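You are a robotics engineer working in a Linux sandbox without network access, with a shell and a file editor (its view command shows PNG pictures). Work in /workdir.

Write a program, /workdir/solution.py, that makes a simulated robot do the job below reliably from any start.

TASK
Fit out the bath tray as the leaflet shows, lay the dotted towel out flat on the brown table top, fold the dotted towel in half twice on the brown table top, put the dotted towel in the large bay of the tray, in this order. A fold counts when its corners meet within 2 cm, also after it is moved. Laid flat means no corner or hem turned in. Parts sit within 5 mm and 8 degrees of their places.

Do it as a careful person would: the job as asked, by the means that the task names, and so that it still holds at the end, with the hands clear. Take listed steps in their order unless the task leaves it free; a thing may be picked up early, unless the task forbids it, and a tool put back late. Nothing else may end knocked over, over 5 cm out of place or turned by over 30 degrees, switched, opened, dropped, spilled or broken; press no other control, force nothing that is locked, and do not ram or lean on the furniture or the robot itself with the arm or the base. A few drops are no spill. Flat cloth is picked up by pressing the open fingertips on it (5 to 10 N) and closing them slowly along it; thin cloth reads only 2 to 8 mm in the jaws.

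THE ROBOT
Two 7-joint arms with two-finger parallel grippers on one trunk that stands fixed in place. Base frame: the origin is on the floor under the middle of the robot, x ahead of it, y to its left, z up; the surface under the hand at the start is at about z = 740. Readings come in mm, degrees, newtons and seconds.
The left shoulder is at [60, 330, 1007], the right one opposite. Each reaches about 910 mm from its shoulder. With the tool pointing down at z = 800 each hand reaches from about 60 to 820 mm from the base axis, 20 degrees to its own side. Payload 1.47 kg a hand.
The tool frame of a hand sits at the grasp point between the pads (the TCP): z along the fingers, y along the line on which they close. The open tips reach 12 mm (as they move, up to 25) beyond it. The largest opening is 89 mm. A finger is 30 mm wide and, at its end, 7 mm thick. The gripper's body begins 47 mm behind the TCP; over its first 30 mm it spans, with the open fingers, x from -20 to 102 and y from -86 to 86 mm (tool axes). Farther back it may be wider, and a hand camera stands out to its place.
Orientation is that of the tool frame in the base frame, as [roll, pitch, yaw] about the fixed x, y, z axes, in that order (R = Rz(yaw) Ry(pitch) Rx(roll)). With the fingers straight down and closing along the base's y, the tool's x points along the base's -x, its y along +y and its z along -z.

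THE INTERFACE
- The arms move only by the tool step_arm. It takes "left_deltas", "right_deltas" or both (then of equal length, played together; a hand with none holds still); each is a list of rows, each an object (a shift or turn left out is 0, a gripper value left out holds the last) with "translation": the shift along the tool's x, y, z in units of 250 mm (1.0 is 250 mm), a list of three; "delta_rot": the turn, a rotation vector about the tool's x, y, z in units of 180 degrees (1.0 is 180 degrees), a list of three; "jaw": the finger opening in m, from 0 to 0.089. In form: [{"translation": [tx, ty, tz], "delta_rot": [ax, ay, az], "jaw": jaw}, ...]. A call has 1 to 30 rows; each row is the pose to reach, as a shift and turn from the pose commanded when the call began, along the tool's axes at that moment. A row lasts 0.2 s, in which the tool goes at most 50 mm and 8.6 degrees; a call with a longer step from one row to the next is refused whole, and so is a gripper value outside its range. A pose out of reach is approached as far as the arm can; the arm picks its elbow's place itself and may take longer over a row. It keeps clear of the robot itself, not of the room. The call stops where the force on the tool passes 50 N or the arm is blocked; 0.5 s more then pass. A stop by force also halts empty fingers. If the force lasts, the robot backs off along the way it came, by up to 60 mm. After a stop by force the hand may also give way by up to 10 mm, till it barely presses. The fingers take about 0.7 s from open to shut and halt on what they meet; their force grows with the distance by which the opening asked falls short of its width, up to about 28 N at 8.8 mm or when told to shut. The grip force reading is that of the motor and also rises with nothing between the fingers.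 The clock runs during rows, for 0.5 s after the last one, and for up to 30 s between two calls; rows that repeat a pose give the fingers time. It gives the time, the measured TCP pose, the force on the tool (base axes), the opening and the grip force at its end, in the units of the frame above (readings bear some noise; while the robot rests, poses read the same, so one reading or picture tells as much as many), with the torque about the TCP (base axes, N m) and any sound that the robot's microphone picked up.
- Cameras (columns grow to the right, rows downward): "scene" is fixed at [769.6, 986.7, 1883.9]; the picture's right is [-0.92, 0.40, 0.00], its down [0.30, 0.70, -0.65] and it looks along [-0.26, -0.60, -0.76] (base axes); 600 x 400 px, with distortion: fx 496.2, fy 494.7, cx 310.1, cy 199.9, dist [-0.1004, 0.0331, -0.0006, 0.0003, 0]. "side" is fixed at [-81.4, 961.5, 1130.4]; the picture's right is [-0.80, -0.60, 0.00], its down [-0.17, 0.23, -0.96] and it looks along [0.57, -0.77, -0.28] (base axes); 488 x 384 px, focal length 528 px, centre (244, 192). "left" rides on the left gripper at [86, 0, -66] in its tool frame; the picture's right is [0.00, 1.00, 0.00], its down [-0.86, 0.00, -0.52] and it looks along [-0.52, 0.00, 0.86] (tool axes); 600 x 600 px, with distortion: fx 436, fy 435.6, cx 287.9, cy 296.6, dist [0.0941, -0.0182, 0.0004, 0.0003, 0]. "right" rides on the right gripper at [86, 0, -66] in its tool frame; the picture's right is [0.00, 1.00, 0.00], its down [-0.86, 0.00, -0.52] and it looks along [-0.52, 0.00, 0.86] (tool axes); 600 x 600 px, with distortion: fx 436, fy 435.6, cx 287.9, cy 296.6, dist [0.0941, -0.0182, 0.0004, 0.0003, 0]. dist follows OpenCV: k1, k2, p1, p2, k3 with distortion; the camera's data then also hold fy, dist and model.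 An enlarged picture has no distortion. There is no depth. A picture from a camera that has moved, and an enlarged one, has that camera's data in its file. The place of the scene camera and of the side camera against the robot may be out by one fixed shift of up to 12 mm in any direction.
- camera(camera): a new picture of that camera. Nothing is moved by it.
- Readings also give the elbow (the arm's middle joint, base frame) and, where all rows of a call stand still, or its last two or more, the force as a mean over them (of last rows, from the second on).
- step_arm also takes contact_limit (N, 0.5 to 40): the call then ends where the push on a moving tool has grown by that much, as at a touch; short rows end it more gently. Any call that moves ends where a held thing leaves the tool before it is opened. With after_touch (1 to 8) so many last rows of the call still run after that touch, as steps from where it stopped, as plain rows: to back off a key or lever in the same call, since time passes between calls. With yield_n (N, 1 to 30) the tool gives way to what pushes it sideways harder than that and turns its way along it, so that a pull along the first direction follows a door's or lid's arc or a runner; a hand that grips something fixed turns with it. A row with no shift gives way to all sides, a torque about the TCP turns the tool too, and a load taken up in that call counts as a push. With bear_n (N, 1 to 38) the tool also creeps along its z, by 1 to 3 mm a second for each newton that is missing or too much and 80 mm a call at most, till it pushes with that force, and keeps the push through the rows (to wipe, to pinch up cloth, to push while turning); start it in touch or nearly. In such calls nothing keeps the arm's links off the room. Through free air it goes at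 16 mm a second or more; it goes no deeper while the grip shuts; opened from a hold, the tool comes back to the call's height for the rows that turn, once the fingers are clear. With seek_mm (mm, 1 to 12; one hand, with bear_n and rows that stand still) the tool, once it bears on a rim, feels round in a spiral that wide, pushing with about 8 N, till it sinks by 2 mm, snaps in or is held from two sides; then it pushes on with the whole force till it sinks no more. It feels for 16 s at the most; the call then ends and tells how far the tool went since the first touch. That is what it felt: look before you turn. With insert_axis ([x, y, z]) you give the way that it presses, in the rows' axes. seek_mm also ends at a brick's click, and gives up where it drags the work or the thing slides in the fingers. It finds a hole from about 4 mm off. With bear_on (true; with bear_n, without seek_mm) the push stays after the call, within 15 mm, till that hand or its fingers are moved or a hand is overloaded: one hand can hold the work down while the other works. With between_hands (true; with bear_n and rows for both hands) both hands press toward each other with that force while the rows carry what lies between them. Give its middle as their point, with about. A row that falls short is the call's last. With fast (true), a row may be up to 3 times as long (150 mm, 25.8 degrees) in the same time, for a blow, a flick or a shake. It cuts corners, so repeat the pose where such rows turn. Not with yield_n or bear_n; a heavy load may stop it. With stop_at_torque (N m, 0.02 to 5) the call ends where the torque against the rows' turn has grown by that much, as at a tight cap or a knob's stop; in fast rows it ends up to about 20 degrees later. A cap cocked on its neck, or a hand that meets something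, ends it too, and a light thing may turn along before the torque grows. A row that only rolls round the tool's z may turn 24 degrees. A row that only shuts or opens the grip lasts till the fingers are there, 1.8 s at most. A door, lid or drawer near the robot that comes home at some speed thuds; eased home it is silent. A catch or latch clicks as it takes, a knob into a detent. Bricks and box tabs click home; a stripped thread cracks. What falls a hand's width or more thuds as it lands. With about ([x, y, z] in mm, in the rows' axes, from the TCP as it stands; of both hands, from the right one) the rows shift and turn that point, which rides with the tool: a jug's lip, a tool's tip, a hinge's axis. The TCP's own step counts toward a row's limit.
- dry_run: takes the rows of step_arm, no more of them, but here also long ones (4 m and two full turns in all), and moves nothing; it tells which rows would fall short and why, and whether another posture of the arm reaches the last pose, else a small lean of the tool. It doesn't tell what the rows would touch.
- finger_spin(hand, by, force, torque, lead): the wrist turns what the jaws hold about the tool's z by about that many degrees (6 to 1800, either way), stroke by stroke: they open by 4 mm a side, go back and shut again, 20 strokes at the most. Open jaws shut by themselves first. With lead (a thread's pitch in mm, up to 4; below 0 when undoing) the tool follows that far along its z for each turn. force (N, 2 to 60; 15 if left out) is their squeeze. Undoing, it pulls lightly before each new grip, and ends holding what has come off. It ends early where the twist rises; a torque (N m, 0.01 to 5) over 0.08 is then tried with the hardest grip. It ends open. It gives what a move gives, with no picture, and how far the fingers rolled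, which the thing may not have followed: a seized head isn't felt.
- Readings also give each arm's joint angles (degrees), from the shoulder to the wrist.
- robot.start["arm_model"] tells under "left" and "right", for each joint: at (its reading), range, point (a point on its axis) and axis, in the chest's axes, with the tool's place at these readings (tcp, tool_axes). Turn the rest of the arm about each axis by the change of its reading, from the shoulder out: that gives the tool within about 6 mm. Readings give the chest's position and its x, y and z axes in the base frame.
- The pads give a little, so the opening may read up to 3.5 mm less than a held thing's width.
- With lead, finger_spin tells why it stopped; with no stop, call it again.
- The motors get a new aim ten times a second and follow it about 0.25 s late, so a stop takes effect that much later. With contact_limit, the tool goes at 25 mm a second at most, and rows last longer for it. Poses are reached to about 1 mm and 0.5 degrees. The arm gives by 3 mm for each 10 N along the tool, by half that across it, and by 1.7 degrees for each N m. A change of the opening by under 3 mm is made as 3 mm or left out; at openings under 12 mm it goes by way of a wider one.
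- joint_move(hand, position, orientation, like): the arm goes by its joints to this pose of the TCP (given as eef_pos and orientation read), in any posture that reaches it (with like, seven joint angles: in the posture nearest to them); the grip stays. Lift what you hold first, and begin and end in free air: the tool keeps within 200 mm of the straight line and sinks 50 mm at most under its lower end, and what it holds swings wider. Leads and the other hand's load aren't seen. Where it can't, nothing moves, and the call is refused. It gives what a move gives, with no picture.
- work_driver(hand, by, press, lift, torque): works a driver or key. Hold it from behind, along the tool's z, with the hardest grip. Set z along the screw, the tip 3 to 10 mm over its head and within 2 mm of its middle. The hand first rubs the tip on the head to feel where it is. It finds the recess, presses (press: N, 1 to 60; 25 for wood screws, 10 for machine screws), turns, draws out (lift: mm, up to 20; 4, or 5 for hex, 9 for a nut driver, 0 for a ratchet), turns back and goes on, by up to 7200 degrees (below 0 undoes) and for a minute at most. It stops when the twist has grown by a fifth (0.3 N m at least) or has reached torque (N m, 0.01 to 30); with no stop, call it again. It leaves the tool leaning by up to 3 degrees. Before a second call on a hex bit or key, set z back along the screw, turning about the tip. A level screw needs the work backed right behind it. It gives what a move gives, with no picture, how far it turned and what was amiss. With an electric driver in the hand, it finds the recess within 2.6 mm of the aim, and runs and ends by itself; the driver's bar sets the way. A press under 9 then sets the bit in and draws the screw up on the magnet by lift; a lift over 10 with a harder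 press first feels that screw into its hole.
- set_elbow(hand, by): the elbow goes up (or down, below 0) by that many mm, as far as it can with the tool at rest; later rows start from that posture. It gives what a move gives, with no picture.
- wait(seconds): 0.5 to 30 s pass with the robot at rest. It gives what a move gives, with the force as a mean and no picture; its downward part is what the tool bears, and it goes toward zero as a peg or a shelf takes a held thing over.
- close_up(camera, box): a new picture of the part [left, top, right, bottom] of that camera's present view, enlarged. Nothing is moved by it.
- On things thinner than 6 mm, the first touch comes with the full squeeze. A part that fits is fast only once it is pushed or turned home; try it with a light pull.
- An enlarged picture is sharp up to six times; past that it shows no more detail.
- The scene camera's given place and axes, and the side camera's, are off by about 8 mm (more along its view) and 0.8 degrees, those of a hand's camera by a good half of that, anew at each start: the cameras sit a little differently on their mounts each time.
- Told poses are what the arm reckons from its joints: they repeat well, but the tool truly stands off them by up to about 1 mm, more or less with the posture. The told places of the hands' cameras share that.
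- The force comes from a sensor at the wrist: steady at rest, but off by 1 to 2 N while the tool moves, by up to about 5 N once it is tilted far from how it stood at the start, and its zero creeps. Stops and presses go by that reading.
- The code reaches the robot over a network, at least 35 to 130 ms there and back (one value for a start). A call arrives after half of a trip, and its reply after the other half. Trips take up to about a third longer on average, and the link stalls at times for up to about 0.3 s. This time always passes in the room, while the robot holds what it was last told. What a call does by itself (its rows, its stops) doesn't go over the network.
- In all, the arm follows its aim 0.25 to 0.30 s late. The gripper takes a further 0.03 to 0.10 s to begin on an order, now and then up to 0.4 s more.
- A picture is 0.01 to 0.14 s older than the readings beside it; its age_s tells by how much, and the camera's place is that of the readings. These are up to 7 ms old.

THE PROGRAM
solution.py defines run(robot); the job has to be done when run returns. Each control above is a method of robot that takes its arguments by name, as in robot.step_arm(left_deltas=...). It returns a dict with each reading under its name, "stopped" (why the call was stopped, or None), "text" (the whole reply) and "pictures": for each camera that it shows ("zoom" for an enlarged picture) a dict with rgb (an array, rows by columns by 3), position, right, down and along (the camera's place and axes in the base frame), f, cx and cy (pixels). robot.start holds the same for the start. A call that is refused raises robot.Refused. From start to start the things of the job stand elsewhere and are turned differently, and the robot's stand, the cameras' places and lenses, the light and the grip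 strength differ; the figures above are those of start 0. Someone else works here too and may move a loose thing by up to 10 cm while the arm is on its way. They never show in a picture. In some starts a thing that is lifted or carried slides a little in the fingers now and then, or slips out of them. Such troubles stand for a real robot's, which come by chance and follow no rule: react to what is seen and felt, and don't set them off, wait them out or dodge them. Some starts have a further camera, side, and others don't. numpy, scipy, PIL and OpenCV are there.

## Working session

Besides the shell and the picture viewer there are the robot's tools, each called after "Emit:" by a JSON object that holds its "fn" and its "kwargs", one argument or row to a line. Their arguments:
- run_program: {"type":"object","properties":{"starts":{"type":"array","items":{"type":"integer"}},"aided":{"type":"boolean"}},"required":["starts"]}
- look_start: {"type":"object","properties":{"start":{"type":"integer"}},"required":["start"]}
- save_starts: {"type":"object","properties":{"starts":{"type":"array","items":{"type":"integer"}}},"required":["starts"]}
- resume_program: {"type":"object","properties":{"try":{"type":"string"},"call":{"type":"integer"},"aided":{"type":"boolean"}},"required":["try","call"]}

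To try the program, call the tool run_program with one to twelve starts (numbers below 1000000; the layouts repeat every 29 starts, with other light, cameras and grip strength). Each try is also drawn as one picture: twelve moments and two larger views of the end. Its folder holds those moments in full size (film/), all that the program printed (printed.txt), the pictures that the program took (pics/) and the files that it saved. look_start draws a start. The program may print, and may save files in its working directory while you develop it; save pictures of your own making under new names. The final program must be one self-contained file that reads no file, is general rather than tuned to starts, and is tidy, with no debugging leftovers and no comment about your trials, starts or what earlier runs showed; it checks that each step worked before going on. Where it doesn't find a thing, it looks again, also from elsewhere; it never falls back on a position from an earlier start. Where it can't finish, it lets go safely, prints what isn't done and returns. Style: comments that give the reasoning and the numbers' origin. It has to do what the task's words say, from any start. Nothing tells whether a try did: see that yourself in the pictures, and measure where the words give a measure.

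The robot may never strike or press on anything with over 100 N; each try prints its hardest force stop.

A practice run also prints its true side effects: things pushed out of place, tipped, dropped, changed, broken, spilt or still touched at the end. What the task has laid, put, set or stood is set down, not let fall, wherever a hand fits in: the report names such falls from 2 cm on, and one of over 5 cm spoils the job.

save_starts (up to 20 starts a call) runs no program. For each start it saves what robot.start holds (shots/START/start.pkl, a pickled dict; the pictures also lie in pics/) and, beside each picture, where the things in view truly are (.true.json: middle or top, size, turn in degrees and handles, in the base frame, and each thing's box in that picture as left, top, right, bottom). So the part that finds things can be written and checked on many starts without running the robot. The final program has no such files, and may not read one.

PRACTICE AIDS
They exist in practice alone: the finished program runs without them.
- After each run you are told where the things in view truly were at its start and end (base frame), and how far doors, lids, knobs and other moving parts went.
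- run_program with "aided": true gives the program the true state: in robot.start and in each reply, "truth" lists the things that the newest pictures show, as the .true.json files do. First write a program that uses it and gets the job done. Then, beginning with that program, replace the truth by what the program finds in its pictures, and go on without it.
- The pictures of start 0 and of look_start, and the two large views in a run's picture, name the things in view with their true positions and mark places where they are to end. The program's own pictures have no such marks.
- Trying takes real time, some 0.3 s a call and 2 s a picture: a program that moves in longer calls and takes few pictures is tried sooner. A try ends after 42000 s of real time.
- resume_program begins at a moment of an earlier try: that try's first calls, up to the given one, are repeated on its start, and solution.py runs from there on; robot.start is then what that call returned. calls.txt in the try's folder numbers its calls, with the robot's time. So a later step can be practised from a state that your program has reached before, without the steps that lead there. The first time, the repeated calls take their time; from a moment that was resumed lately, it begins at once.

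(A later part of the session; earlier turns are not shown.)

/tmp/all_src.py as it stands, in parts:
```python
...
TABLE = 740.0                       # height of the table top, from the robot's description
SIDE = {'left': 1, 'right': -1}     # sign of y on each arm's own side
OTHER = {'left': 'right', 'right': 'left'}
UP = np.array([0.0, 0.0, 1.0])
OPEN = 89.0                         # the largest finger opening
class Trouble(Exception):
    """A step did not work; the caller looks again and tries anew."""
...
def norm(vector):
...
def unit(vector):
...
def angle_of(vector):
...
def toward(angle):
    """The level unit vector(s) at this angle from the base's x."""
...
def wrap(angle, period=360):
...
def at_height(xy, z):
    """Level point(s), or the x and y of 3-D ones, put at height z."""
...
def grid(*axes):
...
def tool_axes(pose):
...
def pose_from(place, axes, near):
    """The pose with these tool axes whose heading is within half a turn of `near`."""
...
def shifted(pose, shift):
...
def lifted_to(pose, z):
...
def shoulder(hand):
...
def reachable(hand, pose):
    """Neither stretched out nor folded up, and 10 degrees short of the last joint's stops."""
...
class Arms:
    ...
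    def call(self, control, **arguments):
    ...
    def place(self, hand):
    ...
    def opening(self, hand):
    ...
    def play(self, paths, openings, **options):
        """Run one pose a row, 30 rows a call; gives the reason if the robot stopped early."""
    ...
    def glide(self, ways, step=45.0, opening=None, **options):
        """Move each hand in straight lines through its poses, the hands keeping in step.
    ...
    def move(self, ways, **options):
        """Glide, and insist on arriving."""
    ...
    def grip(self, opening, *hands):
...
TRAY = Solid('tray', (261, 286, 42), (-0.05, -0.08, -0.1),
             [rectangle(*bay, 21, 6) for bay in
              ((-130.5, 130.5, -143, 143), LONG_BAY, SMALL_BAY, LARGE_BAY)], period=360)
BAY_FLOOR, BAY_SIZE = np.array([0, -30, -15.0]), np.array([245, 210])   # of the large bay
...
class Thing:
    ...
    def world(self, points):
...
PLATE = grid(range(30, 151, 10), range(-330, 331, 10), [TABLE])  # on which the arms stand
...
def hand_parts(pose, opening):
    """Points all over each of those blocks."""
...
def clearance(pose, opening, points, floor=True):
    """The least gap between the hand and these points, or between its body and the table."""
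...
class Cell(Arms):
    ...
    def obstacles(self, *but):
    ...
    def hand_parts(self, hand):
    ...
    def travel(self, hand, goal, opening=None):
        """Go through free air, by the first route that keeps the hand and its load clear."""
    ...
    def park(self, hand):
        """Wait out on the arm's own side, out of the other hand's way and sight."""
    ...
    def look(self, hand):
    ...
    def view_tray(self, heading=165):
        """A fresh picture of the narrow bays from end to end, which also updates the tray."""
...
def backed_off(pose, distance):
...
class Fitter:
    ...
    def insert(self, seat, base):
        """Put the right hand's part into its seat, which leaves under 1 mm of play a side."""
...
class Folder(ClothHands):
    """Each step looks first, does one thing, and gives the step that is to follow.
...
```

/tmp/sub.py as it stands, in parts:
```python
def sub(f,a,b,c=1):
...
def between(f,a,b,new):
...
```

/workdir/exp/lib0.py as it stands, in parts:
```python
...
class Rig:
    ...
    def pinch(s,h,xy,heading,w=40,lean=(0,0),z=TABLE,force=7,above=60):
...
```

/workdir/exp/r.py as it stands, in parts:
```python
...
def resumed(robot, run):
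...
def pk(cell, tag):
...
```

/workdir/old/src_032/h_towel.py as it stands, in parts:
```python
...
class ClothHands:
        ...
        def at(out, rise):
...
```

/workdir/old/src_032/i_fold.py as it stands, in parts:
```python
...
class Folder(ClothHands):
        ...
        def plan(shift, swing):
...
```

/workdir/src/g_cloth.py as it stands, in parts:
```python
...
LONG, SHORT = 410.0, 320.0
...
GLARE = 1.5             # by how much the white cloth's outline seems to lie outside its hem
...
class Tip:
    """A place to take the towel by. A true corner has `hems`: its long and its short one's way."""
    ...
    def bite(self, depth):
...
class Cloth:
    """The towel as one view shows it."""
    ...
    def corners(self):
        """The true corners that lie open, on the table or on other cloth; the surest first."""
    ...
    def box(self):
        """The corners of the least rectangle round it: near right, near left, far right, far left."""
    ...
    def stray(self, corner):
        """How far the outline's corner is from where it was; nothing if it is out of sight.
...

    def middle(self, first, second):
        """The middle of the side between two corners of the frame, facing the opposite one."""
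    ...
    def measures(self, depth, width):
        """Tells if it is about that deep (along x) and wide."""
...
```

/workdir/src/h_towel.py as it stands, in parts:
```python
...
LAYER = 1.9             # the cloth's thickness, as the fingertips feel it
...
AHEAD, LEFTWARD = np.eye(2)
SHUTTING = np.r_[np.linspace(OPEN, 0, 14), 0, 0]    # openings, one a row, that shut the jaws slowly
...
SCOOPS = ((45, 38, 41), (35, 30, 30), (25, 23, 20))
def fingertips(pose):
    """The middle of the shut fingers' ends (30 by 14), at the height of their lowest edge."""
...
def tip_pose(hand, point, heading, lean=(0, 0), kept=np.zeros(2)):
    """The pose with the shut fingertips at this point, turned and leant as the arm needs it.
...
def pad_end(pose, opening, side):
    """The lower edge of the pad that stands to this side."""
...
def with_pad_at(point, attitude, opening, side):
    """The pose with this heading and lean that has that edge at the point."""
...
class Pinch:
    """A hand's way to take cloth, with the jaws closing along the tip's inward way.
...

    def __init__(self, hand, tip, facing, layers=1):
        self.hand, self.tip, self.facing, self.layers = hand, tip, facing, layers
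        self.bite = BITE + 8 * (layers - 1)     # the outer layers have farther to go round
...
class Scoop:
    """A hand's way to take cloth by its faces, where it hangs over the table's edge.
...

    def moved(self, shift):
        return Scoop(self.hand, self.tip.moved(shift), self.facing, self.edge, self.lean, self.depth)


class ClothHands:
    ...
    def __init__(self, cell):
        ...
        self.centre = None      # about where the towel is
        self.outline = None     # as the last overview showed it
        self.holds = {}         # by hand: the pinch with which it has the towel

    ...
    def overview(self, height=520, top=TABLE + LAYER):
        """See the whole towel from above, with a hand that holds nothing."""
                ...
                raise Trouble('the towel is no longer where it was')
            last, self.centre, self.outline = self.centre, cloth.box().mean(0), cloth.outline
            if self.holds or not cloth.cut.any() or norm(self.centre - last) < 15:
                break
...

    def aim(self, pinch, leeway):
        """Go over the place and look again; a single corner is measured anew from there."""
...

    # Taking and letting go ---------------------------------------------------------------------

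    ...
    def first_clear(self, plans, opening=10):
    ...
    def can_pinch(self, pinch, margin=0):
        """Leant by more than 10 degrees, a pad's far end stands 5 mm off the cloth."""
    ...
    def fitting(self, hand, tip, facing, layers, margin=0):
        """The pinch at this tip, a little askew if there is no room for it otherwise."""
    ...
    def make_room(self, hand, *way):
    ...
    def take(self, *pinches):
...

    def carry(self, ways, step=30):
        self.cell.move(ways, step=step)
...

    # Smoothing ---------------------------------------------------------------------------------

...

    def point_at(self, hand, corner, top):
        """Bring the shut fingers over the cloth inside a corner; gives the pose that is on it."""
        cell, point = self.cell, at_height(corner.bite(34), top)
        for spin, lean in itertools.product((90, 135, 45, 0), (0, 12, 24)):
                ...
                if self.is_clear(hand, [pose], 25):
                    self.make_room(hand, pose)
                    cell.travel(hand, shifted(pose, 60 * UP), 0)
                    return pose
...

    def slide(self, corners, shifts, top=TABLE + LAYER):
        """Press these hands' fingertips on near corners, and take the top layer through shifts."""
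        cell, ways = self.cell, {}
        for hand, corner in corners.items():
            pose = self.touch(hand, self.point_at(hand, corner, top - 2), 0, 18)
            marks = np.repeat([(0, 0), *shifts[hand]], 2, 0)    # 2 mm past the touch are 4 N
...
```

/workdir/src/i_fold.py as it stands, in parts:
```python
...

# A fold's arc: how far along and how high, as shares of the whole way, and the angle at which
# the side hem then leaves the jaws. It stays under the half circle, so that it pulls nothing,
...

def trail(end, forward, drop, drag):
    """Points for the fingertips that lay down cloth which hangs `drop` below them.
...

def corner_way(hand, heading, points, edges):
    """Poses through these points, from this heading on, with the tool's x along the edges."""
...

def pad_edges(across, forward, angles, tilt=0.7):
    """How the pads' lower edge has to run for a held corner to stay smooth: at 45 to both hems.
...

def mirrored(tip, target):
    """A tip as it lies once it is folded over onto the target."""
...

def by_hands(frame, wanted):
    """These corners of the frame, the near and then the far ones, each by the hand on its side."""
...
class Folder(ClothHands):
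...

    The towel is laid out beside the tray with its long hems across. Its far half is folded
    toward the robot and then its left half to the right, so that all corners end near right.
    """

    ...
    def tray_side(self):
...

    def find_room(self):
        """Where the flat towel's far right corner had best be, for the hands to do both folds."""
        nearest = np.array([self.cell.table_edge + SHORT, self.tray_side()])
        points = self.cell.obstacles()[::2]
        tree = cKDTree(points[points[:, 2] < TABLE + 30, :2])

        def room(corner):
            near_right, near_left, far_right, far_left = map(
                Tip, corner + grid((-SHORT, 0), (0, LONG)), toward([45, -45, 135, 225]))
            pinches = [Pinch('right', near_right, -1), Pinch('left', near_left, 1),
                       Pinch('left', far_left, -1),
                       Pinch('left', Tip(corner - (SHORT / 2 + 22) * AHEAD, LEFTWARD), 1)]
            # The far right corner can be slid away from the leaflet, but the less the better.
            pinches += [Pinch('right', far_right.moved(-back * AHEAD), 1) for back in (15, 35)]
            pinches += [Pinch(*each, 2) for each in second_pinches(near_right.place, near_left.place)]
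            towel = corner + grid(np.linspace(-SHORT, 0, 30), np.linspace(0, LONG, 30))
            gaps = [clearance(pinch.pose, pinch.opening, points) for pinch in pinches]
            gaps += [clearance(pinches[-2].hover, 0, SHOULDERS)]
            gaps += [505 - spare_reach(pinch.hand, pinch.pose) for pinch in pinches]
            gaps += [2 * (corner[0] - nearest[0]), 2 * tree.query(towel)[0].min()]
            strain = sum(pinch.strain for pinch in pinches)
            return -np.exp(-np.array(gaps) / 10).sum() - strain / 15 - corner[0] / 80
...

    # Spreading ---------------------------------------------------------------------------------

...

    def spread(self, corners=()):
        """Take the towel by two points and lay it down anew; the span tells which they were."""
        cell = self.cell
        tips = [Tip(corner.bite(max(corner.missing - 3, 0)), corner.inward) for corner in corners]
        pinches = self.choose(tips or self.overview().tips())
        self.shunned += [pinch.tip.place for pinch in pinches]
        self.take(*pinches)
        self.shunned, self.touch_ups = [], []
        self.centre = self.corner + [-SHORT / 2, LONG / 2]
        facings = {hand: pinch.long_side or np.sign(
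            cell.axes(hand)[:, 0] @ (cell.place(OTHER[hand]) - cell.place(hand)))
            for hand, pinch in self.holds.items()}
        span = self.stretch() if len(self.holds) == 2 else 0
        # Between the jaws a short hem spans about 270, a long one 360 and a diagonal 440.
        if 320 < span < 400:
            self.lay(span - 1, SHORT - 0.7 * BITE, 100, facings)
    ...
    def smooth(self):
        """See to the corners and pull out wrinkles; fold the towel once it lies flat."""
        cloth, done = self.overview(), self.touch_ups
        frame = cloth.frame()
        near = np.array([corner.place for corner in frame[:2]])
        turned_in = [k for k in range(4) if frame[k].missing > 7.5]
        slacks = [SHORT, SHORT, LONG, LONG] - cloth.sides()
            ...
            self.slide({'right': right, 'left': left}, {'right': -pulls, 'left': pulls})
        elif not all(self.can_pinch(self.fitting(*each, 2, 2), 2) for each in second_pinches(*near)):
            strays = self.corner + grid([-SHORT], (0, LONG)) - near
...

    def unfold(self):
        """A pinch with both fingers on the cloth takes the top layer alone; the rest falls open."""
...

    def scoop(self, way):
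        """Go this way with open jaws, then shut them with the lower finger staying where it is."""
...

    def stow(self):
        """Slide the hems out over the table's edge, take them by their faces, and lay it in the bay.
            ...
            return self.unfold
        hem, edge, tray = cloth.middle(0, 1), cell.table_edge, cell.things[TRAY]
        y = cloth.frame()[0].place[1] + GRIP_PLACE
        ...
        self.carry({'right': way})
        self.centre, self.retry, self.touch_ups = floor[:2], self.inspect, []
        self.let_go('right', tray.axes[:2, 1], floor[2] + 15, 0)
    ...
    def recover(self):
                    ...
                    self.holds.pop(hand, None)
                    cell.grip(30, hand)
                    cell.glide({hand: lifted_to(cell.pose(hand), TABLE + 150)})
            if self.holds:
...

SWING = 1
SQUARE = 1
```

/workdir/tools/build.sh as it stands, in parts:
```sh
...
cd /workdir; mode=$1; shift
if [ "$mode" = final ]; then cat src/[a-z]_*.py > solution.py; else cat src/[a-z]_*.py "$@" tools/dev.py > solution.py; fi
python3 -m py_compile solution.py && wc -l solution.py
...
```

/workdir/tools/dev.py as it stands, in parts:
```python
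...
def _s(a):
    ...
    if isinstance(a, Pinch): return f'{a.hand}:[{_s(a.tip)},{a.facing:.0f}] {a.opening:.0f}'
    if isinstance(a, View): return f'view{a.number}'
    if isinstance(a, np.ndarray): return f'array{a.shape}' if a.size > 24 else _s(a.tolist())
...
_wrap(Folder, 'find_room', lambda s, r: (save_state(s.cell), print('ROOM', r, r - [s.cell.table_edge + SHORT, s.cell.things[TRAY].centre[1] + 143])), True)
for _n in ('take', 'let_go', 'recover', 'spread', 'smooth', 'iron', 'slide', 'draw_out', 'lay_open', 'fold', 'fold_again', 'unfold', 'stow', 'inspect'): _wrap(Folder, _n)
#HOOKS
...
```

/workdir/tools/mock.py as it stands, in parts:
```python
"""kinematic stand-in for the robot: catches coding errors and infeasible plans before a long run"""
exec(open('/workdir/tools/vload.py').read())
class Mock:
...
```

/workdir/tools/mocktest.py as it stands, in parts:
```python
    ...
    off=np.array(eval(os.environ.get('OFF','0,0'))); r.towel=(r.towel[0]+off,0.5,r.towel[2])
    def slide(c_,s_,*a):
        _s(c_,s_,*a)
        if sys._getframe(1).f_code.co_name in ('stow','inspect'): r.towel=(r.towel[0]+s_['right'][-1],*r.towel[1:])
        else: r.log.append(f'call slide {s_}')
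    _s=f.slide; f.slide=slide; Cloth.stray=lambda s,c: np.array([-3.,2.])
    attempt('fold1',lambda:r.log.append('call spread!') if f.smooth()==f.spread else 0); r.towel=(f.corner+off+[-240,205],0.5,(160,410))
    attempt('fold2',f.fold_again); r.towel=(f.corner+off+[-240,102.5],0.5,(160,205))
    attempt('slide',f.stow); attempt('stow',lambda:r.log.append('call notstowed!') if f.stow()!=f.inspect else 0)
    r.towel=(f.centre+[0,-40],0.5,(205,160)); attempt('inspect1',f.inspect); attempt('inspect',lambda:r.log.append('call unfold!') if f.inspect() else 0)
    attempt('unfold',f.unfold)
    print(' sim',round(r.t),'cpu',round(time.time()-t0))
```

```bash
cd /workdir; cat tools/sub.py; cat > /tmp/e2.py <<'EOF'
import sys; sys.path.insert(0,'/workdir/tools')
from sub import sub, between
f='src/g_cloth.py'
sub(f,'''    def middle(self, first, second):''','''    def onto_side(self, tip, nearest):
        """The tip, moved along y onto the side hem as that runs for 60 mm from x = nearest on."""
        local = self.outline[~self.cut] - tip.place
        ahead, aside = local[(abs(local + tip.place - [nearest + 30, tip.place[1]]) < (30, 40)).all(1)].T
        if len(ahead) < 40 or np.ptp(ahead) < 25:
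            raise Trouble('the towel has moved')
        slope = np.clip(np.polyfit(ahead, aside, 1)[0], -0.15, 0.15)
        return tip.moved([0, np.median(aside - slope * ahead) + GLARE * np.sign(tip.inward[1])])

    def is_at(self, place):
        return self.share(self.mask | ~self.plan.seen, (place + grid(*[(-8, 0, 8)] * 2))[None]).mean() > 0.3

    def middle(self, first, second):''')
f='src/h_towel.py'
sub(f,'''    def __init__(self, hand, tip, facing, layers=1):
        self.hand, self.tip, self.facing, self.layers''','''    lean = 0

    def __init__(self, hand, tip, facing, layers=1):
        self.hand, self.tip, self.facing, self.layers''')
sub(f,'''    def moved(self, shift):
        return Scoop(self.hand, self.tip.moved(shift), self.facing, self.edge, self.lean, self.depth)
''','''    def at(self, tip):
        return Scoop(self.hand, tip, self.facing, self.edge, self.lean, self.depth)
''')
sub(f,'''        self.outline = None     # as the last overview showed it
''','')
sub(f,'''            last, self.centre, self.outline = self.centre, cloth.box().mean(0), cloth.outline
''','''            last, self.centre = self.centre, cloth.box().mean(0)
''')
s=open('/workdir/'+f).read()
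a=s.index('    def aim(self, pinch, leeway):'); b=s.index('    # Taking and letting go')
s=s[:a]+'''    def look_closely(self, grasp):
        """Go over the place with open jaws and look again."""
        cell, hand = self.cell, grasp.hand
        self.make_room(hand, grasp.pose, grasp.hover)
        cell.travel(hand, grasp.hover, OPEN)
        return Cloth(cell.look(hand), grasp.tip.bite(20), 110, covers=cell.hand_parts(OTHER[hand]))

    def aim(self, pinch, leeway):
        """The pinch as a close look has it; a single corner or a side hem is measured anew."""
        hand, tip, cloth = pinch.hand, pinch.tip, self.look_closely(pinch)
        if pinch.layers > 1 and abs(tip.inward[1]) > 0.9:
            return self.fitting(hand, cloth.onto_side(tip, tip.place[0] - 55), pinch.facing, 2)
        for seen in cloth.tips() if pinch.layers == 1 else ():
            shift = norm(seen.place - tip.place)
            if shift < leeway and seen.inward @ tip.inward > 0.6:
                aimed = Pinch(hand, seen, pinch.facing)
                better = seen.hems is not None or tip.hems is None or shift > 10
                return aimed if better and self.can_pinch(aimed) else pinch
        if not cloth.is_at(tip.bite(pinch.bite)):
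            raise Trouble('the towel has moved')
        return pinch

'''+s[b:]
a=s.index('    def carry(self, ways, step=30):')
s=s[:a]+'''    def grasp_for(self, hand, tip, facing, layers=1):
        """The best scoop that has room once the tip is slid out, else a pinch where it lies."""
        edge, points = self.cell.table_edge, np.vstack([self.cell.obstacles(), PLATE])
        for lean, overhang, depth in SCOOPS:
            if abs(tip.inward[1]) > 0.5:        # a finger gets farther under a corner than a hem
                overhang = min(overhang, 30)
            out = Tip(np.array([edge - overhang, tip.place[1]]), tip.inward)
            scoop = Scoop(hand, out, facing, edge, lean, depth)
            if all(reachable(hand, pose) and clearance(pose, OPEN, points, floor=False) > 2
                   for pose in (scoop.hover, *scoop.way)):
                return scoop
        return self.fitting(hand, tip, facing, layers)

    def take_by_faces(self, tips, grasps, top=TABLE + LAYER):
        """Slide these tips out to where their scoops are, and take them; pinch the others."""
        cell, edge = self.cell, self.cell.table_edge
        presses, shifts, scoops = {}, {}, {}
        for tip, grasp in zip(tips, grasps):
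            if grasp.lean:
                # The fingers press 17 from the table's edge at the least; the cloth lags by 3.
                shift = grasp.tip.place - tip.place
                presses[grasp.hand] = tip.bite((edge + 17 - tip.place[0] - min(shift[0], 0))
                                               / tip.inward[0])
                shifts[grasp.hand], scoops[grasp.hand] = [shift + 3 * unit(shift)], grasp
        if scoops:
            self.slide({hand: Tip(presses[hand], scoops[hand].tip.inward) for hand in scoops},
                       shifts, top, 0)
            for hand, scoop in scoops.items():
                cloth = self.look_closely(scoop)
                if abs(scoop.tip.inward[1]) > 0.5:
                    scoops[hand] = scoop.at(cloth.onto_side(scoop.tip, edge + 5))
                elif not cloth.is_at(scoop.tip.bite(60)):
                    raise Trouble('the towel has moved')
            cell.move({hand: [each.hover, *each.way] for hand, each in scoops.items()}, step=14)
            cell.play({hand: each.shutting for hand, each in scoops.items()}, SHUTTING)
            self.holds.update(scoops)
            if not all(map(self.has_cloth, scoops)):
                raise Trouble('the towel was not caught at the edge of the table')
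        self.take(*(grasp for grasp in grasps if not grasp.lean))

'''+s[a:]
a=s.index('    # Smoothing ----')
s=s[:a]+'''    def withdraw(self, outwards):
        """Open, and draw these hands' outer fingers out level, while the inner ones only rise."""
        cell, openings, paths = self.cell, np.array([20, 28, 36, 44, 44]), {}
        cell.grip(12, *outwards)
        for hand, outward in outwards.items():
            pose = cell.pose(hand)
            anchor, level = pad_end(pose, 12, outward), norm(tool_axes(pose)[:2, 1])
            paths[hand] = [with_pad_at(anchor + [*(opening - 12) * level * outward, 0], pose[3:],
                                       opening, outward) for opening in (12, *openings[:-1])]
            self.holds.pop(hand, None)
        cell.play(paths, openings)
        cell.glide({hand: [backed_off(path[-1], 25), shifted(backed_off(path[-1], 25), 90 * UP)]
                    for hand, path in paths.items()}, step=25)

'''+s[a:]
s=s.replace('''    def point_at(self, hand, corner, top):
        """Bring the shut fingers over the cloth inside a corner; gives the pose that is on it."""
        cell, point = self.cell, at_height(corner.bite(34), top)''','''    def point_at(self, hand, corner, top, depth):
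        """Bring the shut fingers over the cloth inside a corner; gives the pose that is on it."""
        cell, point = self.cell, at_height(corner.bite(depth), top)''')
s=s.replace('''    def slide(self, corners, shifts, top=TABLE + LAYER):
        """Press these hands' fingertips on near corners, and take the top layer through shifts."""''','''    def slide(self, corners, shifts, top=TABLE + LAYER, depth=34):
        """Press these hands' fingertips on inside corners, and take the cloth through shifts."""''')
s=s.replace("self.point_at(hand, corner, top - 2), 0, 18)","self.point_at(hand, corner, top - 2, depth), 0, 18)")
open('/workdir/'+f,'w').write(s)

f='/workdir/src/i_fold.py'; s=open(f).read()
a=s.index("# A fold's arc"); b=s.index('def trail(')
s=s[:a]+'''# The ways of the folds. A row tells how far the jaws are from their last place and how high, at
# what angle the side hem then leaves them, and the share of the hand's lean toward the cloth.
#
# In the first fold the towel is hung up and draped over the table's edge, its lower half is
# drawn out flat, and the hands come back on a circle round the crease.
DRAPE = np.array([(-60, 60, 30, 0.5), (-87, 190, 65, 0), (-97, 335, 90, 0), (-77, 255, 90, 0),
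                  (103, 165, 110, 0), (208, 145, 115, 0), (143, 132, 90, 0), (80, 121, 60, 0),
                  (29, 78, 35, 0.3), (6, 36, 15, 0.7), (0, 6, 0, 1)])
# In the second, lifting the one end draws the other one in, to where the right hand can follow.
ARC = np.array([(-200, 60, 25, 0.6), (-200, 170, 55, 0), (-200, 265, 80, 0), (-185, 180, 90, 0),
                (-108, 160, 120, 0), (-43, 108, 145, 0), (-4, 25, 172, 0), (0, 6, 180, -1)])
INSET = 20              # from the table's edge to the hems that a fold lays down
GRIP_PLACE = 70         # from the folded towel's corners, along its near hem
TRAIL_ANGLES = (90, 100, 130, 165, 180)
HANDS = ('right', 'left')       # in the order of a frame's corners
INWARDS = toward([45, -45, 135, 225])


'''+s[b:]
a=s.index("def corner_way("); b=s.index('def pad_edges(')
s=s[:a]+'''def corner_way(hand, heading, points, edges, pitches=0):
    """Poses through these points, from this heading on, with the tool's x along the edges.

    The fingers point as far down as they then can, but for their pitch toward the tool's y.
    """
    way = []
    for point, edge, (cos, sin) in zip(points, edges, toward(np.zeros(len(points)) + pitches)):
        down = unit(edge * edge[2] - UP)
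        along = cos * down + sin * np.cross(down, edge)
        pose = pose_from(point, np.array([edge, np.cross(along, edge), along]).T, heading)
        heading = pose[3]
        way.append(tip_pose(hand, point, heading, pose[4:]))
    return way


'''+s[b:]
a=s.index("def mirrored("); b=s.index('def by_hands(')
s=s[:a]+'''def held_way(grasp, across, forward, points, angles, leans, tilt):
    """Poses that carry a corner or the middle of a hem, leaning toward the cloth as it lay."""
    slant = abs(grasp.tip.inward @ across) > 0.5
    edges = pad_edges(across, slant * forward, angles, slant * tilt)
    edges *= np.sign(tool_axes(grasp.pose)[:2, 0] @ across)
    return corner_way(grasp.hand, grasp.pose[3], points, edges, -grasp.facing * leans)


def crease_pinch(corner):
    """At the strip's right end, just short of its crease, which stands up as a loop."""
    return Pinch('left', Tip(corner + (SHORT / 2 - 22) * AHEAD, LEFTWARD), 1, 2)


'''+s[b:]
s=s.replace('''    The towel is laid out beside the tray with its long hems across. Its far half is folded
    toward the robot and then its left half to the right, so that all corners end near right.
''','''    The towel is laid out beside the tray with its long hems across. Both folds bring corners
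    together at the table's near edge, where the hands can take them by their faces.
''')
a=s.index("    def find_room(self):"); b=s.index('    # Spreading ----')
s=s[:a]+'''    def find_room(self):
        """Where the flat towel's far right corner had best be, for the hands to do both folds."""
        edge, points = self.cell.table_edge, self.cell.obstacles()
        tree = cKDTree(points[points[:, 2] < TABLE + 30, :2])

        def ease(y):
            right, left = map(Tip, grid([edge + INSET], (y, y + LONG)), INWARDS)
            grasps = [('right', right, 1), ('right', right, -1), ('left', left, -1)]
            strain = crease_pinch(np.array([edge - 30, y])).strain
            return sum(self.grasp_for(*each).lean for each in grasps) - 3 * strain - y / 15

        def room(corner):
            towel = corner + grid(np.linspace(-SHORT, 0, 30), np.linspace(0, LONG, 30))
            return min(corner[0] - SHORT - edge, tree.query(towel)[0].min() / 2 - 10, INSET + 5)

        # It may come to lie 20 farther right than meant; the table ends 800 left of the tray.
        ys = self.tray_side() + np.arange(60, 360, 20)
        y = ys[1 + np.argmax(np.convolve([ease(y) for y in ys], (1, 1), 'valid'))]
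        return max(grid(edge + SHORT + np.arange(0, 40, 3), [y]), key=room)

'''+s[b:]
a=s.index("    def spread(self, corners=()):"); b=s.index('        self.shunned, self.touch_ups = [], []')
s=s[:a]+'''    def spread(self, corners=()):
        """Take the towel by two points, or by these near corners, and lay it down anew.

        The span between the hands tells which points they were.
        """
        cell = self.cell
        tips = [Tip(corner.bite(max(corner.missing - 3, 0)), corner.inward) for corner in corners]
        grasps = self.near_grasps(tips, 1) if tips else ()
        if grasps and all(grasp.lean for grasp in grasps):
            self.take_by_faces(tips, grasps)
        else:
            pinches = self.choose(tips or self.overview().tips())
            self.shunned += [pinch.tip.place for pinch in pinches]
            self.take(*pinches)
'''+s[b:]
s=s.replace('''        cloth, done = self.overview(), self.touch_ups
        frame = cloth.frame()
        near = np.array([corner.place for corner in frame[:2]])
''','''        cloth, done = self.overview(), self.touch_ups
        frame = self.unrolled(cloth.frame(), SHORT)
''')
a=s.index("        elif not all(self.can_pinch(self.fitting("); b=s.index('    def unfold(self):')
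s=s[:a]+'''        else:
            return self.fold(frame[:2])
        return self.smooth

    # Folding -----------------------------------------------------------------------------------

    def unrolled(self, frame, depth):
        """An overhanging hem droops and so seems short; the far side tells where it ends."""
        for near, far in zip(frame[:2], frame[2:]):
            if near.place[0] < self.cell.table_edge - 15:
                near.place[0] = min(near.place[0], far.place[0] - depth + 3)
        return frame

    def near_grasps(self, tips, facing):
        """For the flat towel's near corners; sliding them out also squares them with the edge."""
        middle = max(np.mean([tip.place[1] for tip in tips]), self.corner[1] + LONG / 2 - 20)
        half, grasps = norm(tips[1].place - tips[0].place) / 2, []
        for hand, tip, inward, facing in zip(HANDS, tips, INWARDS, (facing, -1)):
            square = Tip(np.array([tip.place[0], middle + SIDE[hand] * half]), inward)
            scoop = self.grasp_for(hand, square, facing)
            near = scoop.lean and norm(scoop.tip.place - tip.place) < 130
            grasps.append(scoop if near else self.fitting(hand, tip, facing, 1))
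        return grasps

    def clear_way(self, hand, ways):
        return self.first_clear({hand: way} for way in ways)[hand]

    def follow(self, ways, mates):
        """Go on through these poses; before each, look where the corners below have got to.

        A hand with no such mate of its own goes along with the right one. Gives the shifts.
        """
        shifts = dict.fromkeys(mates, np.zeros(2))
        for poses in zip(*ways.values()):
            for hand, mate in mates.items():
                cloth = Cloth(self.cell.look(hand), mate.place + shifts[hand], 110)
                shifts[hand] = shifts[hand] + cloth.stray(mate.moved(shifts[hand]))
            self.carry({hand: [shifted(pose, [*shifts.get(hand, shifts['right']), 0])]
                        for hand, pose in zip(ways, poses)}, 20)
        return shifts

    def fold(self, corners):
        """Take the near corners, turn the far half under, and lay them on that half's corners."""
        places = grid([self.cell.table_edge + INSET], self.corner[1] + np.array([1, LONG - 1]))
        mates = dict(zip(HANDS, map(Tip, places, INWARDS)))
        ahead, height, angles, shares = DRAPE.T

        def ways(grasp):
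            x, y = mates[grasp.hand].bite(grasp.bite)
            # The hands keep 185 from the robot's middle, and if need be lean off the leaflet.
            points = np.c_[np.maximum(x + ahead, 185), y + 0 * ahead, TABLE + LAYER + height]
            for away, lean in itertools.product((0, 15, 30), (45, 30, 15, 0)):
                leans = np.maximum(lean * shares, away * (ahead > 100))
                yield held_way(grasp, -SIDE[grasp.hand] * LEFTWARD, AHEAD, points,
                               np.minimum(angles, 115 - away), leans, 0.7)

        self.take_by_faces(corners, self.near_grasps(corners, -1))
        way = {hand: self.clear_way(hand, ways(self.holds[hand])) for hand in HANDS}
        self.carry({hand: poses[:-3] for hand, poses in way.items()})
        self.centre = places.mean(0) + SHORT / 4 * AHEAD
        self.follow({hand: poses[-3:] for hand, poses in way.items()}, mates)
        self.retry = self.fold_again
        self.withdraw({hand: -mate.inward for hand, mate in mates.items()})
        return self.fold_again

    def fold_again(self):
        """Fold the strip's right end over: its corners in one hand, its crease in the other."""
        cell, top = self.cell, TABLE + 2 * LAYER
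        cloth = self.overview(440, top)
        if not cloth.measures(SHORT / 2, LONG):
            return self.unfold
        corner = Tip(self.unrolled(cloth.frame(), SHORT / 2)[0].place, INWARDS[0])
        grasp = self.grasp_for('right', corner, 1, 2)
        self.take_by_faces([corner], [grasp, crease_pinch(grasp.tip.place)], top)
        right, left = (self.holds[hand] for hand in HANDS)
        # The nearer the table, the less far the right hand can lean across to the left shoulder.
        y = max(min(corner.place[1] + 215, 0.6 * cell.table_edge - 50), self.tray_side() + 230)
        mate = Tip(np.array([cell.table_edge + INSET, y]), INWARDS[1])
        aside, height, angles, shares = ARC.T
        start, points = right.tip.bite(right.bite), mate.bite(right.bite) + np.outer(aside, LEFTWARD)
        points[:2] += np.outer((0.7, 0.3), start - points[0])
        points = at_height(points, top + height)
        ahead, deeper = left.tip.bite(left.bite) - start
        beside = points + np.c_[ahead + 0 * aside, deeper * toward(angles) * [1, -1]]
        beside[-2] = at_height(beside[-1], top + 6)
        own = self.clear_way('right', (held_way(right, AHEAD, LEFTWARD, points, angles, lean * shares, 0.5)
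                                       for lean in (45, 30, 15, 0)))
        ways = self.first_clear([{'right': own[:-1], 'left': held_way(
            left, AHEAD, LEFTWARD, beside[:-1], angles[:-1],
            np.interp(angles[:-1], (90, 145), (0, -30)), 0)}])
        self.carry({hand: way[:-2] for hand, way in ways.items()})
        self.centre = mate.place + [SHORT / 4, -LONG / 4]
        shift = self.follow({hand: way[-2:] for hand, way in ways.items()}, {'right': mate})['right']
        self.retry = self.stow
        self.withdraw({'left': LEFTWARD})
        cell.park('left')
        shift += self.follow({'right': [shifted(own[-1], [*shift, 0])]}, {'right': mate.moved(shift)})['right']
        self.withdraw({'right': -mate.inward})
        end = mate.place + shift + (SHORT / 2 - 25) * AHEAD
        self.iron({'left': Tip(end, -LEFTWARD)}, top + 2 * LAYER, left.bite + 28)
        return self.stow

'''+s[b:]
a=s.index("    def scoop(self, way):"); b=s.index('    def stow(self):')
s=s[:a]+s[b:]
a=s.index("        hem, edge, tray = cloth.middle(0, 1)"); b=s.index("        self.centre, self.retry, self.touch_ups = floor[:2]")
s=s[:a]+'''        right, left = (corner.place for corner in self.unrolled(cloth.frame(), SHORT / 2)[:2])
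        along = unit(right - left)
        hem = Tip(left + GRIP_PLACE * along, toward(angle_of(along) + 90))
        cell.park('left')
        cell.view_tray()
        grasp, tray = self.grasp_for('right', hem, -1, 4), cell.things[TRAY]
        floor = tray.world(BAY_FLOOR)
        way = [tip_pose('right', at_height(grasp.tip.bite(ahead), TABLE + height), grasp.pose[3],
                        share * grasp.lean * hem.inward)
               for ahead, height, share in ((68, 60, 0.5), (98, 140, 0), (118, 290, 0))]
        marks = ((-135, 285), (-135, 153), (-75, 125), (-10, 75), (25, 38), (40, 22))
        way += [tip_pose('right', floor + tray.axes @ [LONG / 4 - GRIP_PLACE, aside, height],
                         wrap(tray.yaw) - 180) for aside, height in marks]
        self.first_clear([{'right': way[1:]}])
        self.take_by_faces([hem], [grasp], top)
        self.carry({'right': way})
'''+s[b:]
s=s.replace('''                    cell.grip(30, hand)
                    cell.glide({hand: lifted_to(cell.pose(hand), TABLE + 150)})''','''                    cell.grip(max(cell.opening(hand), 30), hand)
                    back = backed_off(cell.pose(hand), 50)
                    cell.glide({hand: [back, lifted_to(back, TABLE + 150)]})''')
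s=s.replace('''

SWING = 1
SQUARE = 1
''','')
open(f,'w').write(s)
EOF
python3 /tmp/e2.py; sh tools/build.sh dev; cat tools/mock.py | head -70; grep -n "def backed_off" -A4 src/*.py
```

```text
def sub(f,a,b,c=1):
    f='/workdir/'+f; s=open(f).read(); assert a in s,(f,a); open(f,'w').write(s.replace(a,b,c))
def between(f,a,b,new):
    f='/workdir/'+f; s=open(f).read(); i=s.index(a); j=s.index(b,i+1) if b else len(s); open(f,'w').write(s[:i]+new+s[j:])
2764 solution.py
"""kinematic stand-in for the robot: catches coding errors and infeasible plans before a long run"""
exec(open('/workdir/tools/vload.py').read())
class Mock:
    class Refused(Exception): pass
    def __init__(s, edge, ty):
        s.p={'left':np.array([460,270,1031,180,0,0.]),'right':np.array([460,-270,1031,-180,0,0.])}; s.w={h:88.7 for h in SIDE}; s.t=0; s.n=0
        s.towel=(np.array([edge+175,ty+260]),3,(320,410)); s.spans=[]; s.log=[]
        s.start=s.reply(); s.start['pictures']={}
    def reply(s,stopped=None):
        r={'stopped':stopped,'time_s':s.t,'text':''}
        for h,p in s.p.items():
            r.update({h+'_eef_pos':p[:3].tolist(),h+'_orientation':Rotation.from_matrix(tool_axes(p)).as_euler('xyz',degrees=True).tolist(),h+'_gripper_width':s.w[h],h+'_contact_force':[0,0,3],h+'_finger_force':0,h+'_elbow':(shoulder(h)+[0,0,297]).tolist(),h+'_joint angles':[0]*6+[wrist_roll(h,p)]})
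        return r
    def step_arm(s,contact_limit=None,**k):
        base={h:s.p[h].copy() for h in SIDE if h+'_deltas' in k}; s.t+=.6; s.n+=1
        for i in range(len(k[next(iter(base))+'_deltas'])):
            s.t+=.2
            for h,b in base.items():
                row=k[h+'_deltas'][i]; A=tool_axes(b)
                q=pose_from(b[:3]+A@np.array(row.get('translation',[0,0,0]))*250,A@turn(np.array(row.get('delta_rot',[0,0,0]))*180),s.p[h][3])
                ang=np.degrees(Rotation.from_matrix(tool_axes(q)@tool_axes(s.p[h]).T).magnitude())
                if norm((q-s.p[h])[:3])>50*(1+2*k.get('fast',0)) or ang>8.6*(1+2*k.get('fast',0)): raise s.Refused(f'row {i} too long')
                if not 0<spare_reach(h,q)<520 or abs(wrist_roll(h,q))>172: s.log.append(f'call {s.n} {h} {q.round()} spare {spare_reach(h,q):.0f} roll {wrist_roll(h,q):.0f}')
                s.p[h]=q
                if 'jaw' in row: s.w[h]=max(row['jaw']*1000,2.5)
            g=clearance(s.p['left'],s.w['left'],np.vstack(hand_parts(s.p['right'],s.w['right'])))
            if g<8: s.log.append(f'call {s.n} hands {g:.0f} {s.p["left"].round()} {s.p["right"].round()} {s.w}')
            W={h:(p[:3]-247*tool_axes(p)[:,2]) for h,p in s.p.items()}; g=min(norm((np.linspace(W[h],shoulder(h))-W[OTHER[h]])[:,:2]).min() for h in SIDE)
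            if g<118: s.log.append(f'call {s.n} arms {g:.0f} {s.p["left"].round()} {s.p["right"].round()}')
            for h in base:
                g=clearance(s.p[h],s.w[h],np.vstack([s.cell.obstacles(),PLATE]),floor=s.p[h][0]>s.cell.table_edge+35)
                if g<2: s.log.append(f'call {s.n} {h} {s.p[h].round()} gap {g:.0f}')
            if contact_limit and len(base)==2 and s.spans and norm((s.p['left']-s.p['right'])[:3])>s.spans[0]: s.spans.pop(0); return s.reply('touch')
            if contact_limit and any(s.p[h][2]-tip_length(s.w[h])<TABLE+2 for h in base): return s.reply('touch')
        return s.reply()
    def joint_move(s,hand,position,orientation,like):
        s.p[hand]=in_range(hand,pose_from(position,Rotation.from_euler('xyz',orientation,degrees=True).as_matrix(),0)); return s.reply()
    def wait(s,seconds): return s.reply()
    def camera(s,camera):
        p=s.p[camera]; A=tool_axes(p); pic=dict(position=p[:3]+A@LENS,right=A@[0,1,0],down=A@[-.857,0,-.515],along=A@[-.515,0,.857],f=436,cx=300,cy=300)
        x,y=np.meshgrid(*[(np.arange(1200)+.5-600)/872]*2); d=x[...,None]*pic['right']+y[...,None]*pic['down']+pic['along']
        P=(pic['position']+d*((743-pic['position'][2])/np.minimum(d[...,2:],-.01)))[...,:2]-s.towel[0]
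        v=P@toward(s.towel[1])+s.towel[2][0]/2; u=P@toward(s.towel[1]+90)+s.towel[2][1]/2
        inside=(u>0)&(v>0)&(v<s.towel[2][0])&(u<s.towel[2][1]); odd=u//13.666%2
        dot=(np.hypot(u%13.666-6.83,(v+6.83*odd)%13.666-6.83)<3.3)&(v>3.5)&(v<s.towel[2][0]-3.5)
        im=np.where(inside[...,None],np.where(dot[...,None],[30,45,95],[235,230,215]),[130,92,70]).astype(np.uint8)
        pic['rgb']=cv2.GaussianBlur(cv2.resize(im,(600,600),interpolation=cv2.INTER_AREA),(0,0),.6)
        r=s.reply(); r['pictures']={camera:pic}; return r
def mock_cell(edge,ty,footR,footL):
    r=Mock(edge,ty); c=r.cell=Cell(r); c.table_edge=edge; c.things[TRAY]=Thing(TRAY,[edge+180,ty-143,761],np.eye(3))
    for st in LEAFLET_STEPS: c.things[st[0]]=Fitter(c).seat(*st)
    a,b=np.add(footR,[edge,ty]),np.add(footL,[edge,ty]); sh,ac=grid(np.linspace(0,1,22),np.linspace(-212,212,30)).T
    c.leaflet=np.vstack([np.stack([sh*155,ac,sh*265],1),np.stack([sh*193,ac,0*sh],1)])@turn(UP*(angle_of(b-a)-90)).T+at_height((a+b)/2,TABLE)
    c.walls=np.vstack([grid([edge+700], np.arange(ty-513, 800, 40), range(740,1400,40)),grid(np.arange(100, edge+700, 40), [ty-513], range(740,1400,40))])
    c.heap=at_height([r.towel[0]],760)
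    for cam in c.cameras.values(): cam.table_tones=tones(np.array([130,92,70.]))
    return r,c
CASES=pickle.load(open('/workdir/tools/rooms.pkl','rb'))
src/f_parts.py:39:def backed_off(pose, distance):
src/f_parts.py-40-    return shifted(pose, -distance * tool_axes(pose)[:, 2])
src/f_parts.py-41-
src/f_parts.py-42-
src/f_parts.py-43-def hover_over(grasp):
```

```bash
cd /workdir; cat > /tmp/e3.py <<'EOF'
import sys; sys.path.insert(0,'/workdir/tools')
from sub import sub, between
f='src/i_fold.py'
sub(f,'''        ahead, deeper = left.tip.bite(left.bite) - start
''','''        ahead, deeper = np.array([SHORT / 2 - 22, left.bite]) - right.bite * INWARDS[0]
''')
sub('tools/dev.py',"('take', 'let_go',","('take', 'take_by_faces', 'withdraw', 'let_go',")
sub('tools/dev.py',"    if isinstance(a, View):","    if isinstance(a, Scoop): return f'{a.hand}:S[{_s(a.tip)},{a.facing:.0f}] l{a.lean} b{a.bite:.0f}'\n    if isinstance(a, View):")
f='tools/mocktest.py'
between(f,"    def slide(c_,s_,*a):","    r.towel=(f.centre+[0,-40]",'''    def slide(c_,s_,*a):
        _s(c_,s_,*a)
        r.towel=(r.towel[0]+s_['right'][-1],*r.towel[1:])
    _s=f.slide; f.slide=slide; Cloth.stray=lambda s,c: np.array([-1.,1.])
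    _t=f.take_by_faces
    def tbf(t,g,*a): print([getattr(x,'lean') for x in g],end=''); _t(t,g,*a)
    f.take_by_faces=tbf
    _w=f.withdraw
    def wd(o): print('w',[int(norm(c.pose(h)[4:])) for h in o],end=' '); _w(o)
    f.withdraw=wd
    if FULL:
        keep=r.towel; r.spans=[376]; attempt('turnover',lambda:f.spread(f.overview().frame()[:2])); r.towel=keep
    attempt('fold1',lambda:r.log.append('call spread!') if f.smooth()==f.spread else 0); r.towel=(np.array([c.table_edge+100,f.corner[1]+205]),0.5,(160,410))
    attempt('fold2',f.fold_again); r.towel=(f.centre.copy(),0.5,(160,205))
    attempt('stow',lambda:r.log.append('call notstowed!') if f.stow()!=f.inspect else 0)
''')
EOF
python3 /tmp/e3.py; sh tools/build.sh dev; time python3 tools/mocktest.py 0 1 2 4 8 10 16 2>&1 | cut -c1-220
```

```text
2765 solution.py
## 0 (295.0, -107.0) [630.  33.] [ 15. 140.] cpu 0.5 [45, 45]w [44, 44] 
    fold1 call 14 hands 5 [276. 429. 776. 225.  32. -32.] [276.  44. 776. -45.  32.  32.] {'left': 89.0, 'right': 89.0}[45, 0]w [35] w [29] 
    fold2 call 30 hands 3 [ 318.  238. 1081.  180.   21.    0.] [309.  82. 817. -45.  -0.  -0.] {'left': 89.0, 'right': 2.5}
    fold2 call 31 hands 0 [ 318.  238. 1081.  180.   21.    0.] [308.  81. 855. -51.   1.   1.] {'left': 89.0, 'right': 89.0}[45] sim 213 cpu 11
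## 1 (345.0, -157.0) [683.   3.] [ 18. 160.] cpu 0.3 [45, 45]w [44, 44] 
    fold1 call 14 hands 5 [326. 399. 776. 225.  32. -32.] [326.  13. 776. -45.  32.  32.] {'left': 89.0, 'right': 89.0}[45, 0]w [35] w [44] 
    fold2 call 30 hands 3 [ 368.  208. 1081.  180.   21.    0.] [359.  52. 817. -45.  -0.  -0.] {'left': 89.0, 'right': 2.5}
    fold2 call 31 hands 0 [ 368.  208. 1081.  180.   21.    0.] [358.  51. 855. -51.   1.   1.] {'left': 89.0, 'right': 89.0}[45] sim 214 cpu 11
## 2 (195.0, -107.0) [542.  73.] [ 27. 180.] cpu 0.6 [0, 45]
   FAIL fold1 ['smooth', 'fold', 'tbf', 'take_by_faces', 'slide'] 'right'
    fold1 call 8 left [235. 434. 762. 225.  -0.   0.] spare 522 roll 14
    fold1 call 9 left [209. 434. 815. 225.  -0.   0.] spare 530 roll 10[0, 0]w [35] w [15] 
    fold2 call 23 hands 4 [357.  92. 824. 180.   0.   0.] [ 258.  100.  793. -225.   -0.   36.] {'left': 54.0, 'right': 2.5}
    fold2 call 24 hands 0 [357.  92. 781. 180.   0.   0.] [ 258.  100.  793. -225.   -0.   36.] {'left': 54.0, 'right': 2.5}[0] sim 151 cpu 10
## 4 (395.0, -257.0) [721. -57.] [  6. 200.] cpu 0.4 [45, 45]w [44, 44] 
    fold1 call 15 hands 5 [376. 339. 776. 225.  32. -32.] [376. -47. 776. -45.  32.  32.] {'left': 89.0, 'right': 89.0}[45, 0]w [35] w [44] 
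    fold2 call 31 hands 3 [ 418.  148. 1081.  180.   21.    0.] [409.  -8. 817. -45.  -0.  -0.] {'left': 89.0, 'right': 2.5}
    fold2 call 32 hands 0 [ 418.  148. 1081.  180.   21.    0.] [408.  -9. 855. -51.   1.   1.] {'left': 89.0, 'right': 89.0}[45] sim 217 cpu 12
## 10 (245.0, -257.0) [571.  63.] [  6. 320.] cpu 0.4 [35, 45]w [44, 44] 
    fold1 call 15 hands 5 [226. 459. 776. 225.  32. -32.] [230.  78. 775. -45.  25.  25.] {'left': 89.0, 'right': 89.0}[35, 0]w [35] w [15] 
    fold2 call 31 hands 6 [ 268.  268. 1081.  180.   21.    0.] [ 259.  112.  817. -225.    0.    0.] {'left': 89.0, 'right': 2.5}
    fold2 call 40 hands 7 [ 403. -105.  977.  180.    0.  -12.] [ 270. -116. 1009. -187.   26.    7.] {'left': 2.5, 'right': 2.5}[35] sim 212 cpu 11
## 16 (245.0, -157.0) [565.  63.] [  0. 220.] cpu 0.5 [35, 45]w [44, 44] 
    fold1 call 15 hands 5 [226. 459. 776. 225.  32. -32.] [230.  78. 775. -45.  25.  25.] {'left': 89.0, 'right': 89.0}[35, 0]w [35] w [15] 
    fold2 call 31 hands 3 [ 268.  268. 1081.  180.   21.    0.] [259. 112. 817. -45.  -0.  -0.] {'left': 89.0, 'right': 2.5}
    fold2 call 32 hands 0 [ 268.  268. 1081.  180.   21.    0.] [258. 111. 854. -51.   1.   1.] {'left': 89.0, 'right': 89.0}[35] sim 213 cpu 11
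real	1m6.870s
user	0m57.588s
sys	0m6.448s
```

```bash
cd /workdir; cat > /tmp/e4.py <<'EOF'
import sys; sys.path.insert(0,'/workdir/tools')
from sub import sub, between
sub('src/h_towel.py',"                    self.make_room(hand, pose)\n","                    self.make_room(hand, pose, shifted(pose, 100 * UP))\n")
sub('tools/mock.py',"s.w['right'])))\n","s.w['right'])),floor=False)\n")
sub('tools/mocktest.py',"s_['right'][-1]","list(s_.values())[0][-1]")
EOF
python3 /tmp/e4.py
cat > exp/g1.py <<'EOF'


# ---- hooks for plan G
def _corners(): return np.array(true('dotted towel')['own_corners']).astype(int)
def _who(): return [f.name for f in _tb.extract_stack()]
def _peek(self, tag, hand=None):
    self.cell.look(hand or 'right'); print('PEEK', tag, _corners(), {h: fingertips(self.cell.pose(h)).round().astype(int) for h in self.holds})
    if PICS: pk(self.cell, f'{_D["n"]}{tag}')
_carry = Folder.carry
def carry(self, ways, step=30):
    long = len(list(ways.values())[0]) > 2 and {'fold', 'fold_again', 'stow'} & set(_who())
    if long: _peek(self, 'held')
    if long and PICS > 1 and 'stow' not in _who():
        for k in range(len(ways['right'])):
            _carry(self, {h: w[k:k + 1] for h, w in ways.items()}, step); _peek(self, 'way')
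        return
    _carry(self, ways, step)
    if 'follow' in _who() and self.cell.place('right')[2] < TABLE + 45: _peek(self, 'laid')
Folder.carry = carry
_withdraw = Folder.withdraw
def withdraw(self, outwards):
    _withdraw(self, outwards); _peek(self, 'let')
Folder.withdraw = withdraw
_stray = Cloth.stray
def stray(self, corner):
    s = _stray(self, corner); print('  stray', s, 'mate', corner.place + s, _corners()); return s
Cloth.stray = stray
_side = Cloth.onto_side
def onto_side(self, tip, nearest):
    s = _side(self, tip, nearest); print('  side', s.place, s.place - tip.place, _corners()); return s
Cloth.onto_side = onto_side
_overview = Folder.overview
def overview(self, height=520, *a):
    cloth = _overview(self, height, *a)
    if height < 500: print('  tops', [c for c in cloth.corners() if c.score > 0.7])
    return cloth
Folder.overview = overview
PICS = 0
EOF
cat > exp/r5.py <<'EOF'
def run(robot):
    cell, f = resumed(robot, RUN)
    step = getattr(f, FIRST)
    for _ in range(6):
        step = step()
        if step is None or step in (f.spread, f.unfold): break
RUN, FIRST, PICS, ZOOM = '038', 'smooth', 1, 260
EOF
sh tools/build.sh dev exp/r.py exp/g1.py exp/r5.py; python3 -c "
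import pickle; print(list(pickle.load(open('/workdir/shots/8/start.pkl','rb'))['pictures'])); import os; print(os.path.exists('/workdir/shots/240'))"; sed -n 305,312p runs/038_start240/calls.txt | cut -c1-150
```

```text
2884 solution.py
['scene', 'right', 'left', 'side']
False
305 660.4 s step_arm
306 663.6 s step_arm
307 664.8 s step_arm
308 668.0 s step_arm
309 670.6 s step_arm
310 670.6 s camera
311 675.2 s step_arm
312 675.2 s camera
```

```bash
cd /workdir; python3 - <<'EOF'
import sys; sys.path.insert(0,'/workdir/tools')
from sub import sub, between
between('exp/r.py',"def pk(cell, tag):","ZOOM = 220",'''def pk(cell, tag):
    for cam in ('side', 'scene'):
        try: pic = cell.call('camera', camera=cam)['pictures'][cam]
        except Trouble: continue
        t = true('dotted towel')
        if t:
            d = np.array(t['centre']) - pic['position']; u, v = (pic['f'] * (d @ pic[k]) / (d @ pic['along']) + pic[c] for k, c in (('right', 'cx'), ('down', 'cy'))); r = pic['f'] * ZOOM / norm(d); H, W = pic['rgb'].shape[:2]
            try: z = cell.call('close_up', camera=cam, box=[int(max(u - r, 0)), int(max(v - r, 0)), int(min(u + r, W)), int(min(v + r, H))])['pictures']['zoom']['rgb']
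            except Trouble: continue
            cv2.imwrite(f'z_{tag}_{cam}.png', z[..., ::-1]); return
''')
EOF
sh tools/build.sh dev exp/r.py exp/g1.py exp/r5.py; python3 tools/mocktest.py 8 2>&1 | cut -c1-220; ls runs/038_start240/pics | grep -c side
```

```text
2884 solution.py
2
```

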